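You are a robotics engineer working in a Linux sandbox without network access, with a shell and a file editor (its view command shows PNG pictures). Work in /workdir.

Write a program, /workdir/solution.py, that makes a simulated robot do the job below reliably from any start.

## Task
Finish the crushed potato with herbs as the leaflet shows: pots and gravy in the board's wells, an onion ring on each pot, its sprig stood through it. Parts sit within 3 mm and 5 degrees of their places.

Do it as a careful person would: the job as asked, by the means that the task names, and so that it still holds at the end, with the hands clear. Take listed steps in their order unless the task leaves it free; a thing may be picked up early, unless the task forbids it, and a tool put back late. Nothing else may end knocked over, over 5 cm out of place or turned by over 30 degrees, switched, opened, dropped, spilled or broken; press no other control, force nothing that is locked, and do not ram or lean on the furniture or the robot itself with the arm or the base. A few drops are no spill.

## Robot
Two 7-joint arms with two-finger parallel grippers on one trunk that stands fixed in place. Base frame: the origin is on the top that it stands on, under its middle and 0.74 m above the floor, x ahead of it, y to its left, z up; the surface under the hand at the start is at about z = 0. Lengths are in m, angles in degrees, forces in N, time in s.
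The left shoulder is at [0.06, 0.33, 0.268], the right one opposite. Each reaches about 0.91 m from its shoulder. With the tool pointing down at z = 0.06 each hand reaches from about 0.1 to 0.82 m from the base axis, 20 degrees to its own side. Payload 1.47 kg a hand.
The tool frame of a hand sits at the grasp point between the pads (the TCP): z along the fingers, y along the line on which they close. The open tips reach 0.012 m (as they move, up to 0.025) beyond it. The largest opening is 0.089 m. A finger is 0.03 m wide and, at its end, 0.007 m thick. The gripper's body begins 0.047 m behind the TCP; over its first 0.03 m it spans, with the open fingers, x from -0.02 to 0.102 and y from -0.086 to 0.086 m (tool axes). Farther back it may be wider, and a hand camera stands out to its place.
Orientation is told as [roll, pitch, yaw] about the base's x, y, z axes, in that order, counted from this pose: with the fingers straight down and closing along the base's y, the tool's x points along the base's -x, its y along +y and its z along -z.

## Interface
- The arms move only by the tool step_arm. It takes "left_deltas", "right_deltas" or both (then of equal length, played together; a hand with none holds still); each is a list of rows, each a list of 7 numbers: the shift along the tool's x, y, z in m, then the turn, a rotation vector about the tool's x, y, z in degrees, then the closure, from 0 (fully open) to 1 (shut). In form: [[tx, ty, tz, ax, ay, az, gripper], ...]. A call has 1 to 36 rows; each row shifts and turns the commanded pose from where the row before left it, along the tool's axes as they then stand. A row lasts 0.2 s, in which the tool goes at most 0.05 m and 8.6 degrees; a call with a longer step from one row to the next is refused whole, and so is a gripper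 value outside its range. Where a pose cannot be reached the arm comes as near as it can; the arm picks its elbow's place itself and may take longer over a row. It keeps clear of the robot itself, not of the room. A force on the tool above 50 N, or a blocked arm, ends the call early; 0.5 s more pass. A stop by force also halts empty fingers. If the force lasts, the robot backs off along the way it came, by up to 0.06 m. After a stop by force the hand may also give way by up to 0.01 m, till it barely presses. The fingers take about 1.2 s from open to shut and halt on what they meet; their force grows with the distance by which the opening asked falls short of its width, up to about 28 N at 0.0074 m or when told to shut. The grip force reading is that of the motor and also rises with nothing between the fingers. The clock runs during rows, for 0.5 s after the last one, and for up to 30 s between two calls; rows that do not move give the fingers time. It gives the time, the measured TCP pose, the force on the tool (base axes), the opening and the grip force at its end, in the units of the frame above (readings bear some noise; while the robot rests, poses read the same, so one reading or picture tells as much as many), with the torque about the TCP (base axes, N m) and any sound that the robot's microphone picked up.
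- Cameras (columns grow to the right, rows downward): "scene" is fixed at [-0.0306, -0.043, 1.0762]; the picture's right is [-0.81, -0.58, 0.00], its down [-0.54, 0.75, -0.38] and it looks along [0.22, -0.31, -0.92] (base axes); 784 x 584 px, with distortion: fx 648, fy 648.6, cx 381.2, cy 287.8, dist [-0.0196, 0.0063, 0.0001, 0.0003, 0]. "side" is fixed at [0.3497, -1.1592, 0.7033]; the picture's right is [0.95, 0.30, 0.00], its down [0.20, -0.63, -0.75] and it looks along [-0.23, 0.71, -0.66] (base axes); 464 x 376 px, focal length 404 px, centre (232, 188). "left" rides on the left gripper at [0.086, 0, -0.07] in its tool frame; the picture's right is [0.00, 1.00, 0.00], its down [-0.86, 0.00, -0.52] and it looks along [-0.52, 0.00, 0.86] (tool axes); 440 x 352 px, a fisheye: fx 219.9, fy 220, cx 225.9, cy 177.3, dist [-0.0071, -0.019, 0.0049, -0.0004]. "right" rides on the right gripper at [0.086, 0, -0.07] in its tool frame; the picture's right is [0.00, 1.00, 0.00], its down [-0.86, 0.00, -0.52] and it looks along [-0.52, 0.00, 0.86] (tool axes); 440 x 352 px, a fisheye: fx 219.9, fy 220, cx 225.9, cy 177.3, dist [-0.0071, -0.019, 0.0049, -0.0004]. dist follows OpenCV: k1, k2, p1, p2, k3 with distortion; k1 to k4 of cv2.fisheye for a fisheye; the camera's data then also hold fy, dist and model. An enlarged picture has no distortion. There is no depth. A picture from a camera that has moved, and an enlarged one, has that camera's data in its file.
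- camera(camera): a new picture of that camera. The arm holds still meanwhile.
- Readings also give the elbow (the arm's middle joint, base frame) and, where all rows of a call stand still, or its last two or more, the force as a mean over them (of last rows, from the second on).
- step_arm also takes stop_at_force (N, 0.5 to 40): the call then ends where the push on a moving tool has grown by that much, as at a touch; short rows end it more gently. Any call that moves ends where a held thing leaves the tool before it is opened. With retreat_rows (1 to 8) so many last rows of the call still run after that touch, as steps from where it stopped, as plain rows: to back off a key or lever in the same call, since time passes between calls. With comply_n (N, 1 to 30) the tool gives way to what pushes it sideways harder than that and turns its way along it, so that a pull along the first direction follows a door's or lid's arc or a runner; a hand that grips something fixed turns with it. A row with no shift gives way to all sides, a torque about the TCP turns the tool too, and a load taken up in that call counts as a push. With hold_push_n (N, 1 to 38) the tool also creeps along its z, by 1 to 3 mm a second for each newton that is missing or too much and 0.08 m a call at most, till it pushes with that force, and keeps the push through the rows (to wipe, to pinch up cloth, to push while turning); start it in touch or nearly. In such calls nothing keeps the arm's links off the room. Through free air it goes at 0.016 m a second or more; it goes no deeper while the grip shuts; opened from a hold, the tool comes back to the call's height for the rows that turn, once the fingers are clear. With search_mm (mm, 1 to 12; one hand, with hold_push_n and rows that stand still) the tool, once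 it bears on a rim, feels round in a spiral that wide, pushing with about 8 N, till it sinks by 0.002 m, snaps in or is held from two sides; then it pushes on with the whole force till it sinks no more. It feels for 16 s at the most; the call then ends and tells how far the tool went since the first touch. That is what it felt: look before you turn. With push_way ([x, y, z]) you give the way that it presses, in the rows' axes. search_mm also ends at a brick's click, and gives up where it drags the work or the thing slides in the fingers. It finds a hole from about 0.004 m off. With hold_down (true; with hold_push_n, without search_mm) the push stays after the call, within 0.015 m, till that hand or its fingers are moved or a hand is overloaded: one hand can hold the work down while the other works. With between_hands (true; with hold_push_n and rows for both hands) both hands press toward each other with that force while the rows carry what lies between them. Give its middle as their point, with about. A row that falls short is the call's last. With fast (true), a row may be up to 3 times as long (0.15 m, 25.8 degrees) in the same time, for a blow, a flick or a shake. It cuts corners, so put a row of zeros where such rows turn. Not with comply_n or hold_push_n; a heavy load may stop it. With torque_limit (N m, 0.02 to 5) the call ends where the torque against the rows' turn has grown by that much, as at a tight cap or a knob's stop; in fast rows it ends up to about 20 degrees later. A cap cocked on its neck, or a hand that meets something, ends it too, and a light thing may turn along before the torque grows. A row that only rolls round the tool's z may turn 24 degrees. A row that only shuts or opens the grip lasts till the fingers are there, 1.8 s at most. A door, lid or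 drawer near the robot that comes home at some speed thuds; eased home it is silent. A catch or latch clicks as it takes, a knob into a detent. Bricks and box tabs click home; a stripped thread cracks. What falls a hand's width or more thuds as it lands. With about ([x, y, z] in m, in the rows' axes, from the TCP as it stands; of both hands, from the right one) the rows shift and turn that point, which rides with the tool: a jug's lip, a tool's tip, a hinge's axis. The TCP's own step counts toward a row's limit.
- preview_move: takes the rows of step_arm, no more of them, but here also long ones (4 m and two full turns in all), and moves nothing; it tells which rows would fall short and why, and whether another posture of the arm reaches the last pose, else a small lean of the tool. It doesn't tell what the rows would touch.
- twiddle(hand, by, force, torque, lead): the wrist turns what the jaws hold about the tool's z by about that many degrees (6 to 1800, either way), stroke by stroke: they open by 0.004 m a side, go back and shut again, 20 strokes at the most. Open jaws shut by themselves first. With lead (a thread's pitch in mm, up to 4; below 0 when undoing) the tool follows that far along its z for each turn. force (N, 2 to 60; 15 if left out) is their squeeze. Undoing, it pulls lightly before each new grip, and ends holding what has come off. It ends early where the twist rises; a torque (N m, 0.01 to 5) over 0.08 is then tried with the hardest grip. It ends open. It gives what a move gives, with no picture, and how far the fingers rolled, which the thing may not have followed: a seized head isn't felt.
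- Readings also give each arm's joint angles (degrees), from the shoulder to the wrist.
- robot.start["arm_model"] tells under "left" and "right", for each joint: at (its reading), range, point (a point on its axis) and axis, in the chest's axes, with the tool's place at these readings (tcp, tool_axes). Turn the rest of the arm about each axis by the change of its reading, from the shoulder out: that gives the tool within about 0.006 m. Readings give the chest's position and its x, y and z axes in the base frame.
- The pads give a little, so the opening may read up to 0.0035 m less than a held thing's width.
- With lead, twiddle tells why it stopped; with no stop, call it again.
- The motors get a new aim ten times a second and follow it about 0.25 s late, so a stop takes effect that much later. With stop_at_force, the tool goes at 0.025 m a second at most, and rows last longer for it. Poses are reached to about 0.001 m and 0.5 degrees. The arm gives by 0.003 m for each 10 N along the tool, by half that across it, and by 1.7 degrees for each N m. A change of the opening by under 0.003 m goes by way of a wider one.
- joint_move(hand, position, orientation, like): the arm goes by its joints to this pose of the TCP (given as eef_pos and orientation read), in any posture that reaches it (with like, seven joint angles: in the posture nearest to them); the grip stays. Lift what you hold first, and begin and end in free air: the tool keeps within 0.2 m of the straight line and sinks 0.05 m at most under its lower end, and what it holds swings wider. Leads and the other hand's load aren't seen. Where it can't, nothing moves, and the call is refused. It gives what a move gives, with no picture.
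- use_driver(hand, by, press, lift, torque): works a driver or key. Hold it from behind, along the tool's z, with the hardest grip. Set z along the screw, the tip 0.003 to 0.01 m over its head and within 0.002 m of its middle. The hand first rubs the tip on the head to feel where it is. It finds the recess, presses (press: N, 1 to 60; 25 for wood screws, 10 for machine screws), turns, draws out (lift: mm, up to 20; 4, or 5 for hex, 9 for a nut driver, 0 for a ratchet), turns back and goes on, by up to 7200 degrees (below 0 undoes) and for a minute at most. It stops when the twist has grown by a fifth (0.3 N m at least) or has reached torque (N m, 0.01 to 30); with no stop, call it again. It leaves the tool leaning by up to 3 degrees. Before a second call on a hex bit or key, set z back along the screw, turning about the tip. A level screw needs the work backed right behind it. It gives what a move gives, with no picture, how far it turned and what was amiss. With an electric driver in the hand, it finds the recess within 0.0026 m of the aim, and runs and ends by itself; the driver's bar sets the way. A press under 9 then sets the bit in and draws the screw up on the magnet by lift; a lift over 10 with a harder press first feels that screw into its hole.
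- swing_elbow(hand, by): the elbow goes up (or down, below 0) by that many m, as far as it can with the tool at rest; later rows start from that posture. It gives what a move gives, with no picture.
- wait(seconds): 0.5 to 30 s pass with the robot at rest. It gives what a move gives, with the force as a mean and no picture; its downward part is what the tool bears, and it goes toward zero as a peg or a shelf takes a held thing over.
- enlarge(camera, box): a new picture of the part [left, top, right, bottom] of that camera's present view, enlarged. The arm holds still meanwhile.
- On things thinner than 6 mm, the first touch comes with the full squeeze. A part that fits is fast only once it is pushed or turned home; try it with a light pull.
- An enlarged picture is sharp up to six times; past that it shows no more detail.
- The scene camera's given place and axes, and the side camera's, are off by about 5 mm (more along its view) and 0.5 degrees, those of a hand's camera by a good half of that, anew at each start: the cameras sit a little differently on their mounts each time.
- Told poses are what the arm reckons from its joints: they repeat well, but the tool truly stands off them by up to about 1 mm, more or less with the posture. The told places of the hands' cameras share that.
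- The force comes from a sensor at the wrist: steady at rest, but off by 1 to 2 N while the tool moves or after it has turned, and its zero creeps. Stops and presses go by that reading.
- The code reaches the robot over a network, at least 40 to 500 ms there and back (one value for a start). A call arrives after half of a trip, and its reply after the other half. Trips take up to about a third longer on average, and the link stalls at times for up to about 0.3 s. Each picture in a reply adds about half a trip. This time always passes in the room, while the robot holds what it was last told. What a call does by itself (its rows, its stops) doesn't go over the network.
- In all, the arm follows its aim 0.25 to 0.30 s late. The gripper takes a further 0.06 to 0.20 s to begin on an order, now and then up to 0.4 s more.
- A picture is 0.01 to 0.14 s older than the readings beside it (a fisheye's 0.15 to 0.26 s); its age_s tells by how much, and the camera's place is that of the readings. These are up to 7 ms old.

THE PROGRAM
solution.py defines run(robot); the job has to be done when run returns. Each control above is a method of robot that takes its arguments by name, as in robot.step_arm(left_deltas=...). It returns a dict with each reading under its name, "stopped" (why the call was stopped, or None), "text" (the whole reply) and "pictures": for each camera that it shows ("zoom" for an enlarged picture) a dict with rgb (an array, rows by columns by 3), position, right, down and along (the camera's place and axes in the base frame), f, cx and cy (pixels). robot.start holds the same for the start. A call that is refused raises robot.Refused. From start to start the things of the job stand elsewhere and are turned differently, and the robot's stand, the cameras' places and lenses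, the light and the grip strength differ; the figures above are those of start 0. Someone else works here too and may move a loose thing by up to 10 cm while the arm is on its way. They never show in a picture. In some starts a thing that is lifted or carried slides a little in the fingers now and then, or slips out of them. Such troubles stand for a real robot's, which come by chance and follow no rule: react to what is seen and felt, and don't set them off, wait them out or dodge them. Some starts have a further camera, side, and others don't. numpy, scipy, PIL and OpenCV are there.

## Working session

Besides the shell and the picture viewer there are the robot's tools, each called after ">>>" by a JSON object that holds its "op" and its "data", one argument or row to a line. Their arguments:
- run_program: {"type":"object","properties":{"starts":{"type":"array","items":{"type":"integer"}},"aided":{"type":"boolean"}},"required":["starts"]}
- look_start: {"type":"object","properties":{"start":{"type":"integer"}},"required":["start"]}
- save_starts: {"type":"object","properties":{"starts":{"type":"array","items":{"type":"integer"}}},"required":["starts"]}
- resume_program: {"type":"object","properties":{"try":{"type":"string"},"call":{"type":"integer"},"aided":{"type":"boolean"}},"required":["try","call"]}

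Start 0 reads:
clock: 0.0
left_eef_pos: [0.3892, -0.0429, 0.3263]
left_orientation: [-0.1, 0.0, 0.0]
left_wrist_force: [0.0, 0.0, 0.0]
left_ft_torque: [0.0, 0.0, 0.0]
left_grip_width: 0.0888
left_grip_force: 0.1
left_joint angles: [43.9, 3.5, 4.8, 96.7, -0.2, 79.7, -131.3]
left_elbow: [0.107, 0.2779, 0.557]
right_eef_pos: [0.0683, -0.7305, 0.3029]
right_orientation: [0.0, 0.0, 0.0]
right_wrist_force: [0.0, 0.0, 0.0]
right_ft_torque: [0.0, 0.0, 0.0]
right_grip_width: 0.0888
right_grip_force: 0.0
right_joint angles: [-79.7, -15.4, -8.0, 120.4, -2.2, 74.8, 93.1]
right_elbow: [0.0481, -0.304, 0.564]
chest position: [-0.0, 0.0, 0.2683]
chest axes: [[1.0, -0.0002, 0.0], [0.0002, 1.0, 0.0], [0.0, 0.0, 1.0]]
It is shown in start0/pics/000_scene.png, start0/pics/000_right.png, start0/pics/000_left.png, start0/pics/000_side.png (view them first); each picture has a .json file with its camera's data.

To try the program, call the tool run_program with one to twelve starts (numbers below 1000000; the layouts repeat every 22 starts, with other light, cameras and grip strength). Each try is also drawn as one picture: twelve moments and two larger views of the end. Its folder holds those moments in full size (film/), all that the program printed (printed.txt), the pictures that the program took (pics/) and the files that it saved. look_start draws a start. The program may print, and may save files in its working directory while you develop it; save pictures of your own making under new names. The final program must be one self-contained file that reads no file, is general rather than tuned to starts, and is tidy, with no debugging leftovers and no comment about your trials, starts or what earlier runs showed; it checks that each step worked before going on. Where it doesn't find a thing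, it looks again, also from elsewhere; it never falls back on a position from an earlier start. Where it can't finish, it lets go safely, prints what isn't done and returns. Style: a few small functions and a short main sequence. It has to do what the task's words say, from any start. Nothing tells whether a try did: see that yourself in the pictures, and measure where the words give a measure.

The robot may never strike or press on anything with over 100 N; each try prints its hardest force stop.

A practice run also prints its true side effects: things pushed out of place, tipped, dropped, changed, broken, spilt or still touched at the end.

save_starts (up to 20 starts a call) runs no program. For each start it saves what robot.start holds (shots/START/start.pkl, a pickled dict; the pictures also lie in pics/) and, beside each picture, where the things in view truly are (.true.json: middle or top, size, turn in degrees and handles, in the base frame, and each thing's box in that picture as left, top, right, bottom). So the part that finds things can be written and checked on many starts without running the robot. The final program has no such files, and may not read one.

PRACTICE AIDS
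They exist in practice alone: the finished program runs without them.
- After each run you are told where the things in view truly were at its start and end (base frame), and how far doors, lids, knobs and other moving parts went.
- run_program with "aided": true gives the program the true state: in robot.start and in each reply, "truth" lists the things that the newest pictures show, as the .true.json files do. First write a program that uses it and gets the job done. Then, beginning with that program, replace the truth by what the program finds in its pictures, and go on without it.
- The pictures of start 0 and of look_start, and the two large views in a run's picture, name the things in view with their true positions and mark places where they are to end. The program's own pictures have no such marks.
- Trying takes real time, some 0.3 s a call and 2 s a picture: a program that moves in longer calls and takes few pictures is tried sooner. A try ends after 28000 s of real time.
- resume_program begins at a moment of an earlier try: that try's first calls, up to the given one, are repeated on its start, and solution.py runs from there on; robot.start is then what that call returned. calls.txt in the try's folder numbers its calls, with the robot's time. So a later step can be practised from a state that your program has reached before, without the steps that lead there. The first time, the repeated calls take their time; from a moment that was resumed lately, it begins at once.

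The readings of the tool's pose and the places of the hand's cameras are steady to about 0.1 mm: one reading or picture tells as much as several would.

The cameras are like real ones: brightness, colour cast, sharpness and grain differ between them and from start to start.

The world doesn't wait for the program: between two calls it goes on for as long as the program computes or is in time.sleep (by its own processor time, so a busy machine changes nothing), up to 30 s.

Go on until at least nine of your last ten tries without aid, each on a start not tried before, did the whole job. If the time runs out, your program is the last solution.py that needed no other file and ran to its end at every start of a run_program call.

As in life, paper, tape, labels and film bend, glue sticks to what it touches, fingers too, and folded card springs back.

```bash
cd /workdir; ls -laR . | head -50; cat start0/pics/*.json; nproc; python3 -c "import cv2,scipy,numpy;print(cv2.__version__,scipy.__version__,numpy.__version__)"
```

```text
.:
total 16
drwxr-xr-x  4 agent agent 4096 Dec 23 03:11 .
drwxr-xr-x 22 root  root  4096 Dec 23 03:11 ..
drwxr-xr-x  2 agent agent 4096 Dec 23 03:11 pics
drwxr-xr-x  3 agent agent 4096 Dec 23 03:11 start0

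./pics:
total 8
drwxr-xr-x 2 agent agent 4096 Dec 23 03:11 .
drwxr-xr-x 4 agent agent 4096 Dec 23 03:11 ..

./start0:
total 12
drwxr-xr-x 3 agent agent 4096 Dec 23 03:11 .
drwxr-xr-x 4 agent agent 4096 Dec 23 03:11 ..
drwxr-xr-x 2 agent agent 4096 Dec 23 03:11 pics

./start0/pics:
total 1256
drwxr-xr-x 2 agent agent   4096 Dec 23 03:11 .
drwxr-xr-x 3 agent agent   4096 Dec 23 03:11 ..
-rw-r--r-- 1 agent agent    275 Jan  1  1970 000_left.json
-rw-r--r-- 1 agent agent 231165 Jan  1  1970 000_left.png
-rw-r--r-- 1 agent agent    275 Jan  1  1970 000_right.json
-rw-r--r-- 1 agent agent 199814 Jan  1  1970 000_right.png
-rw-r--r-- 1 agent agent    278 Jan  1  1970 000_scene.json
-rw-r--r-- 1 agent agent 531252 Jan  1  1970 000_scene.png
-rw-r--r-- 1 agent agent    196 Jan  1  1970 000_side.json
-rw-r--r-- 1 agent agent 294357 Jan  1  1970 000_side.png
{"position": [0.3026, -0.0433, 0.3966], "right": [-0.0011, 1.0, -0.0024], "down": [0.8556, 0.0023, 0.5177], "along": [0.5177, -0.0015, -0.8556], "f": 219.9, "cx": 225.9, "cy": 177.3, "fy": 220.0, "dist": [-0.0071, -0.019, 0.0049, -0.0004], "model": "fisheye", "age_s": 0.188}{"position": [-0.0181, -0.7299, 0.3735], "right": [-0.0017, 1.0, -0.0005], "down": [0.8559, 0.0018, 0.5172], "along": [0.5172, 0.0004, -0.8559], "f": 219.9, "cx": 225.9, "cy": 177.3, "fy": 220.0, "dist": [-0.0071, -0.019, 0.0049, -0.0004], "model": "fisheye", "age_s": 0.238}{"position": [-0.0306, -0.043, 1.0762], "right": [-0.8142, -0.5807, 0.0], "down": [-0.5366, 0.7524, -0.3821], "along": [0.2219, -0.3111, -0.9241], "f": 648.0, "cx": 381.2, "cy": 287.8, "fy": 648.6, "dist": [-0.0196, 0.0063, 0.0001, 0.0003, 0], "model": "radial", "age_s": 0.104}{"position": [0.3497, -1.1592, 0.7033], "right": [0.9529, 0.3031, 0.0], "down": [0.201, -0.6317, -0.7487], "along":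 [-0.227, 0.7135, -0.6629], "f": 403.7, "cx": 232.0, "cy": 188.0, "age_s": 0.097}2
4.12.0 1.16.1 2.3.5
```

View /workdir/start0/pics/000_scene.png

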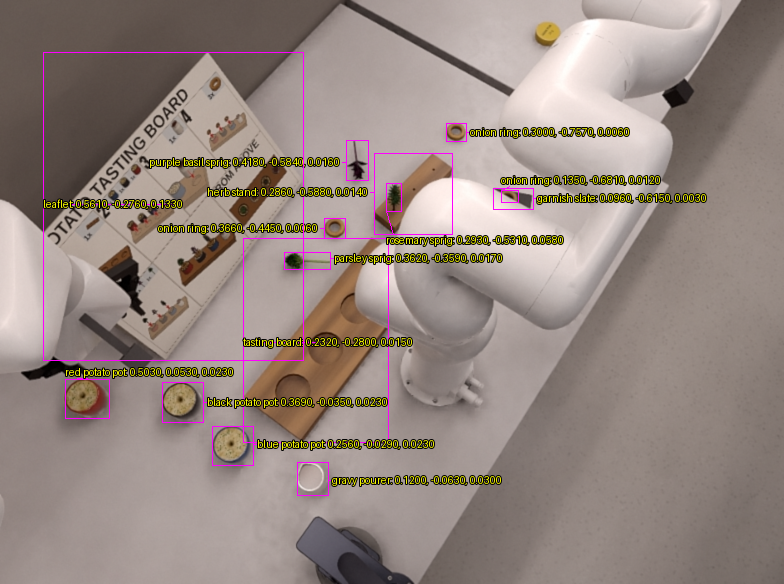

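View /workdir/start0/pics/000_right.png

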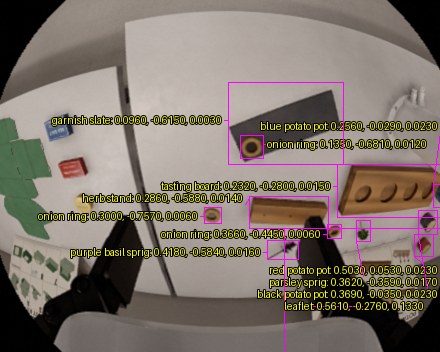

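View /workdir/start0/pics/000_left.png

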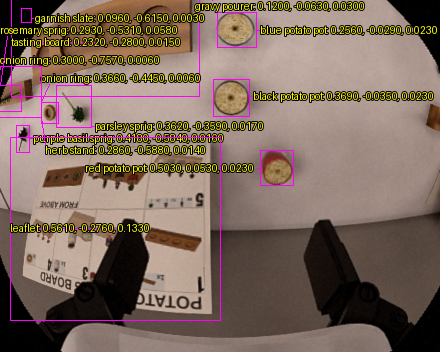

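View /workdir/start0/pics/000_side.png

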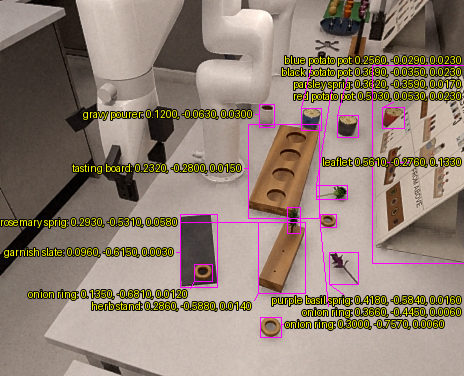

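>>> {"op": "save_starts", "data": {
  "starts": [0,1,2,3,4,5,6,7,8,9,10,11,12,13,14,15,16,17,18,19]
}}

```text
shots/0: start.pkl, pics/000_scene.true.json, pics/000_right.true.json, pics/000_left.true.json, pics/000_side.true.json
shots/1: start.pkl, pics/000_scene.true.json, pics/000_right.true.json, pics/000_left.true.json, pics/000_side.true.json
shots/2: start.pkl, pics/000_scene.true.json, pics/000_right.true.json, pics/000_left.true.json, pics/000_side.true.json
shots/3: start.pkl, pics/000_scene.true.json, pics/000_right.true.json, pics/000_left.true.json, pics/000_side.true.json
shots/4: start.pkl, pics/000_scene.true.json, pics/000_right.true.json, pics/000_left.true.json, pics/000_side.true.json
shots/5: start.pkl, pics/000_scene.true.json, pics/000_right.true.json, pics/000_left.true.json, pics/000_side.true.json
shots/6: start.pkl, pics/000_scene.true.json, pics/000_right.true.json, pics/000_left.true.json, pics/000_side.true.json
shots/7: start.pkl, pics/000_scene.true.json, pics/000_right.true.json, pics/000_left.true.json, pics/000_side.true.json
shots/8: start.pkl, pics/000_scene.true.json, pics/000_right.true.json, pics/000_left.true.json, pics/000_side.true.json
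shots/9: start.pkl, pics/000_scene.true.json, pics/000_right.true.json, pics/000_left.true.json, pics/000_side.true.json
shots/10: start.pkl, pics/000_scene.true.json, pics/000_right.true.json, pics/000_left.true.json, pics/000_side.true.json
shots/11: start.pkl, pics/000_scene.true.json, pics/000_right.true.json, pics/000_left.true.json, pics/000_side.true.json
shots/12: start.pkl, pics/000_scene.true.json, pics/000_right.true.json, pics/000_left.true.json, pics/000_side.true.json
shots/13: start.pkl, pics/000_scene.true.json, pics/000_right.true.json, pics/000_left.true.json, pics/000_side.true.json
shots/14: start.pkl, pics/000_scene.true.json, pics/000_right.true.json, pics/000_left.true.json, pics/000_side.true.json
shots/15: start.pkl, pics/000_scene.true.json, pics/000_right.true.json, pics/000_left.true.json, pics/000_side.true.json
shots/16: start.pkl, pics/000_scene.true.json, pics/000_right.true.json, pics/000_left.true.json, pics/000_side.true.json
shots/17: start.pkl, pics/000_scene.true.json, pics/000_right.true.json, pics/000_left.true.json, pics/000_side.true.json
shots/18: start.pkl, pics/000_scene.true.json, pics/000_right.true.json, pics/000_left.true.json, pics/000_side.true.json
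shots/19: start.pkl, pics/000_scene.true.json, pics/000_right.true.json, pics/000_left.true.json, pics/000_side.true.json
```

>>> {"op": "save_starts", "data": {
  "starts": [20,21,22,23,24,25,26,27,28,29,30,31,32,33,34,35,36,37,38,39]
}}

```text
shots/20: start.pkl, pics/000_scene.true.json, pics/000_right.true.json, pics/000_left.true.json, pics/000_side.true.json
shots/21: start.pkl, pics/000_scene.true.json, pics/000_right.true.json, pics/000_left.true.json, pics/000_side.true.json
shots/22: start.pkl, pics/000_scene.true.json, pics/000_right.true.json, pics/000_left.true.json, pics/000_side.true.json
shots/23: start.pkl, pics/000_scene.true.json, pics/000_right.true.json, pics/000_left.true.json, pics/000_side.true.json
shots/24: start.pkl, pics/000_scene.true.json, pics/000_right.true.json, pics/000_left.true.json, pics/000_side.true.json
shots/25: start.pkl, pics/000_scene.true.json, pics/000_right.true.json, pics/000_left.true.json, pics/000_side.true.json
shots/26: start.pkl, pics/000_scene.true.json, pics/000_right.true.json, pics/000_left.true.json, pics/000_side.true.json
shots/27: start.pkl, pics/000_scene.true.json, pics/000_right.true.json, pics/000_left.true.json, pics/000_side.true.json
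shots/28: start.pkl, pics/000_scene.true.json, pics/000_right.true.json, pics/000_left.true.json, pics/000_side.true.json
shots/29: start.pkl, pics/000_scene.true.json, pics/000_right.true.json, pics/000_left.true.json, pics/000_side.true.json
shots/30: start.pkl, pics/000_scene.true.json, pics/000_right.true.json, pics/000_left.true.json, pics/000_side.true.json
shots/31: start.pkl, pics/000_scene.true.json, pics/000_right.true.json, pics/000_left.true.json, pics/000_side.true.json
shots/32: start.pkl, pics/000_scene.true.json, pics/000_right.true.json, pics/000_left.true.json, pics/000_side.true.json
shots/33: start.pkl, pics/000_scene.true.json, pics/000_right.true.json, pics/000_left.true.json, pics/000_side.true.json
shots/34: start.pkl, pics/000_scene.true.json, pics/000_right.true.json, pics/000_left.true.json, pics/000_side.true.json
shots/35: start.pkl, pics/000_scene.true.json, pics/000_right.true.json, pics/000_left.true.json, pics/000_side.true.json
shots/36: start.pkl, pics/000_scene.true.json, pics/000_right.true.json, pics/000_left.true.json, pics/000_side.true.json
shots/37: start.pkl, pics/000_scene.true.json, pics/000_right.true.json, pics/000_left.true.json, pics/000_side.true.json
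shots/38: start.pkl, pics/000_scene.true.json, pics/000_right.true.json, pics/000_left.true.json, pics/000_side.true.json
shots/39: start.pkl, pics/000_scene.true.json, pics/000_right.true.json, pics/000_left.true.json, pics/000_side.true.json
```

```bash
cd /workdir; ls shots/0/pics; cat shots/0/pics/000_scene.true.json; echo; python3 -c "
import pickle
s=pickle.load(open('shots/0/start.pkl','rb'))
for k,v in s.items():
    if k=='pictures':
        for c,p in v.items(): print(c,{a:(b if a!='rgb' else b.shape) for a,b in p.items()})
    else: print(k,v)
"
```

```text
000_left.json
000_left.png
000_left.true.json
000_right.json
000_right.png
000_right.true.json
000_scene.json
000_scene.png
000_scene.true.json
000_side.json
000_side.png
000_side.true.json
{"time_s": 0.0, "things": [{"name": "tasting board", "centre": [0.232, -0.28, 0.015], "size": [0.36, 0.12, 0.03], "yaw": -90.0, "tilt": 0, "foot_top_z": [0.0, 0.03], "box": [243, 238, 388, 442]}, {"name": "red potato pot", "centre": [0.503, 0.053, 0.023], "size": [0.056, 0.056, 0.045], "yaw": -98.0, "tilt": 0, "foot_top_z": [0.0, 0.045], "box": [65, 379, 109, 418]}, {"name": "onion ring", "centre": [0.135, -0.681, 0.012], "size": [0.037, 0.035, 0.012], "yaw": -45.0, "tilt": 0, "foot_top_z": [0.006, 0.018], "box": [501, 190, 518, 202]}, {"name": "parsley sprig", "centre": [0.362, -0.359, 0.017], "size": [0.035, 0.033, 0.082], "yaw": 123.0, "tilt": 90, "foot_top_z": [0.0, 0.033], "box": [284, 252, 330, 269]}, {"name": "black potato pot", "centre": [0.369, -0.035, 0.023], "size": [0.056, 0.056, 0.045], "yaw": -87.0, "tilt": 0, "foot_top_z": [0.0, 0.045], "box": [162, 382, 203, 422]}, {"name": "onion ring", "centre": [0.3, -0.757, 0.006], "size": [0.037, 0.035, 0.012], "yaw": -36.0, "tilt": 0, "foot_top_z": [0.0, 0.012], "box":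 [446, 123, 466, 141]}, {"name": "purple basil sprig", "centre": [0.418, -0.584, 0.016], "size": [0.033, 0.032, 0.086], "yaw": -137.0, "tilt": 90, "foot_top_z": [0.0, 0.032], "box": [346, 140, 368, 180]}, {"name": "blue potato pot", "centre": [0.256, -0.029, 0.023], "size": [0.056, 0.056, 0.045], "yaw": -78.0, "tilt": 0, "foot_top_z": [0.0, 0.045], "box": [212, 426, 253, 465]}, {"name": "onion ring", "centre": [0.366, -0.445, 0.006], "size": [0.037, 0.035, 0.012], "yaw": -33.0, "tilt": 0, "foot_top_z": [0.0, 0.012], "box": [324, 218, 345, 238]}, {"name": "rosemary sprig", "centre": [0.293, -0.531, 0.058], "size": [0.023, 0.022, 0.103], "yaw": -96.0, "tilt": 1, "foot_top_z": [0.006, 0.109], "box": [386, 183, 401, 211]}, {"name": "gravy pourer", "centre": [0.12, -0.063, 0.03], "size": [0.045, 0.045, 0.059], "yaw": 67.0, "tilt": 0, "foot_top_z": [0.0, 0.059], "box": [297, 462, 328, 495]}, {"name": "garnish slate", "centre": [0.096, -0.615, 0.003], "size": [0.2, 0.075, 0.006], "yaw": -66.0, "tilt": 0, "foot_top_z": [0.0, 0.006], "box": [493, 188, 533, 209]}, {"name": "leaflet", "centre": [0.561, -0.276, 0.133], "size": [0.42, 0.193, 0.265], "yaw": -86.0, "tilt": 0, "foot_top_z": [0.0, 0.265], "box": [43, 52, 303, 360]}, {"name": "herb stand", "centre": [0.286, -0.588, 0.014], "size": [0.17, 0.05, 0.028], "yaw": -96.0, "tilt": 0, "foot_top_z": [0.0, 0.028], "box": [374, 153, 452, 234]}]}
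stopped None
text clock: 0.0
left_eef_pos: [0.3892, -0.0429, 0.3263]
left_orientation: [-0.1, 0.0, 0.0]
left_wrist_force: [0.0, 0.0, 0.0]
left_ft_torque: [0.0, 0.0, 0.0]
left_grip_width: 0.0888
left_grip_force: 0.1
left_joint angles: [43.9, 3.5, 4.8, 96.7, -0.2, 79.7, -131.3]
left_elbow: [0.107, 0.2779, 0.557]
right_eef_pos: [0.0683, -0.7305, 0.3029]
right_orientation: [0.0, 0.0, 0.0]
right_wrist_force: [0.0, 0.0, 0.0]
right_ft_torque: [0.0, 0.0, 0.0]
right_grip_width: 0.0888
right_grip_force: 0.0
right_joint angles: [-79.7, -15.4, -8.0, 120.4, -2.2, 74.8, 93.1]
right_elbow: [0.0481, -0.304, 0.564]
chest position: [-0.0, 0.0, 0.2683]
chest axes: [[1.0, -0.0002, 0.0], [0.0002, 1.0, 0.0], [0.0, 0.0, 1.0]]
clock 0.0
left_eef_pos [0.3892, -0.0429, 0.3263]
left_orientation [-0.1, 0.0, 0.0]
left_wrist_force [0.0, 0.0, 0.0]
left_ft_torque [0.0, 0.0, 0.0]
left_grip_width 0.0888
left_grip_force 0.1
left_joint angles [43.9, 3.5, 4.8, 96.7, -0.2, 79.7, -131.3]
left_elbow [0.107, 0.2779, 0.557]
right_eef_pos [0.0683, -0.7305, 0.3029]
right_orientation [0.0, 0.0, 0.0]
right_wrist_force [0.0, 0.0, 0.0]
right_ft_torque [0.0, 0.0, 0.0]
right_grip_width 0.0888
right_grip_force 0.0
right_joint angles [-79.7, -15.4, -8.0, 120.4, -2.2, 74.8, 93.1]
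right_elbow [0.0481, -0.304, 0.564]
chest position [-0.0, 0.0, 0.2683]
chest axes [[1.0, -0.0002, 0.0], [0.0002, 1.0, 0.0], [0.0, 0.0, 1.0]]
scene {'position': array([-0.0306, -0.043 ,  1.0762]), 'right': array([-0.8142, -0.5807,  0.    ]), 'down': array([-0.5366,  0.7524, -0.3821]), 'along': array([ 0.2219, -0.3111, -0.9241]), 'f': 648.0, 'cx': 381.2, 'cy': 287.8, 'fy': 648.6, 'dist': array([-0.0196,  0.0063,  0.0001,  0.0003,  0.    ]), 'model': 'radial', 'age_s': 0.104, 'rgb': (584, 784, 3)}
right {'position': array([-0.0181, -0.7299,  0.3735]), 'right': array([-1.7e-03,  1.0e+00, -5.0e-04]), 'down': array([0.8559, 0.0018, 0.5172]), 'along': array([ 5.172e-01,  4.000e-04, -8.559e-01]), 'f': 219.9, 'cx': 225.9, 'cy': 177.3, 'fy': 220.0, 'dist': array([-0.0071, -0.019 ,  0.0049, -0.0004]), 'model': 'fisheye', 'age_s': 0.238, 'rgb': (352, 440, 3)}
left {'position': array([ 0.3026, -0.0433,  0.3966]), 'right': array([-0.0011,  1.    , -0.0024]), 'down': array([0.8556, 0.0023, 0.5177]), 'along': array([ 0.5177, -0.0015, -0.8556]), 'f': 219.9, 'cx': 225.9, 'cy': 177.3, 'fy': 220.0, 'dist': array([-0.0071, -0.019 ,  0.0049, -0.0004]), 'model': 'fisheye', 'age_s': 0.188, 'rgb': (352, 440, 3)}
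side {'position': array([ 0.3497, -1.1592,  0.7033]), 'right': array([0.9529, 0.3031, 0.    ]), 'down': array([ 0.201 , -0.6317, -0.7487]), 'along': array([-0.227 ,  0.7135, -0.6629]), 'f': 403.7, 'cx': 232.0, 'cy': 188.0, 'age_s': 0.097, 'rgb': (376, 464, 3)}
arm_model {'left': {'at': [43.91, 3.46, 4.79, 96.71, -0.22, 79.74, -131.28], 'range': [[-175.0, 175.0], [-116.0, 118.0], [-175.0, 175.0], [-3.0, 181.0], [-175.0, 175.0], [-95.0, 178.0], [-175.0, 175.0]], 'point': [[0.06, 0.33, 0.0], [0.06, 0.33, 0.0], [0.0727, 0.3177, 0.2925], [0.1073, 0.2784, 0.2893], [0.339, 0.0149, 0.3052], [0.339, 0.0149, 0.3052], [0.3891, -0.0424, 0.2084]], 'axis': [[0.0, 0.0, -1.0], [0.6935, 0.7205, 0.0], [-0.0434, 0.0418, -0.9982], [0.7511, 0.6602, -0.005], [-0.6492, 0.7399, 0.1763], [0.7515, 0.6597, -0.0012], [-0.0003, 0.0021, 1.0]], 'slides': [False, False, False, False, False, False, False], 'tcp': [0.3892, -0.0427, 0.0586], 'tool_axes': [[-1.0, 0.0001, -0.0003], [0.0001, 1.0, -0.0021], [0.0003, -0.0021, -1.0]]}, 'right': {'at': [-79.71, -15.4, -7.98, 120.4, -2.2, 74.84, 93.14], 'range': [[-175.0, 175.0], [-116.0, 118.0], [-175.0, 175.0], [-3.0, 181.0], [-175.0, 175.0], [-95.0, 178.0], [-175.0, 175.0]], 'point': [[0.06, -0.33, 0.0], [0.06, -0.33, 0.0], [0.0461, -0.2535, 0.2825], [0.0479, -0.3041, 0.2963], [0.0643, -0.6546, 0.2816], [0.0643, -0.6546, 0.2816], [0.0685, -0.7305, 0.1847]], 'axis': [[0.0, 0.0, 1.0], [0.9839, 0.1786, 0.0], [-0.0474, 0.2612, 0.9641], [0.9983, 0.0453, 0.0368], [0.0533, -0.9638, -0.2612], [0.9985, 0.0553, -0.0003], [-0.0003, -0.0003, -1.0]], 'slides': [False, False, False, False, False, False, False], 'tcp': [0.0685, -0.7305, 0.0349], 'tool_axes': [[-1.0, -0.0006, 0.0003], [-0.0006, 1.0, -0.0003], [-0.0003, -0.0003, -1.0]]}}
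```

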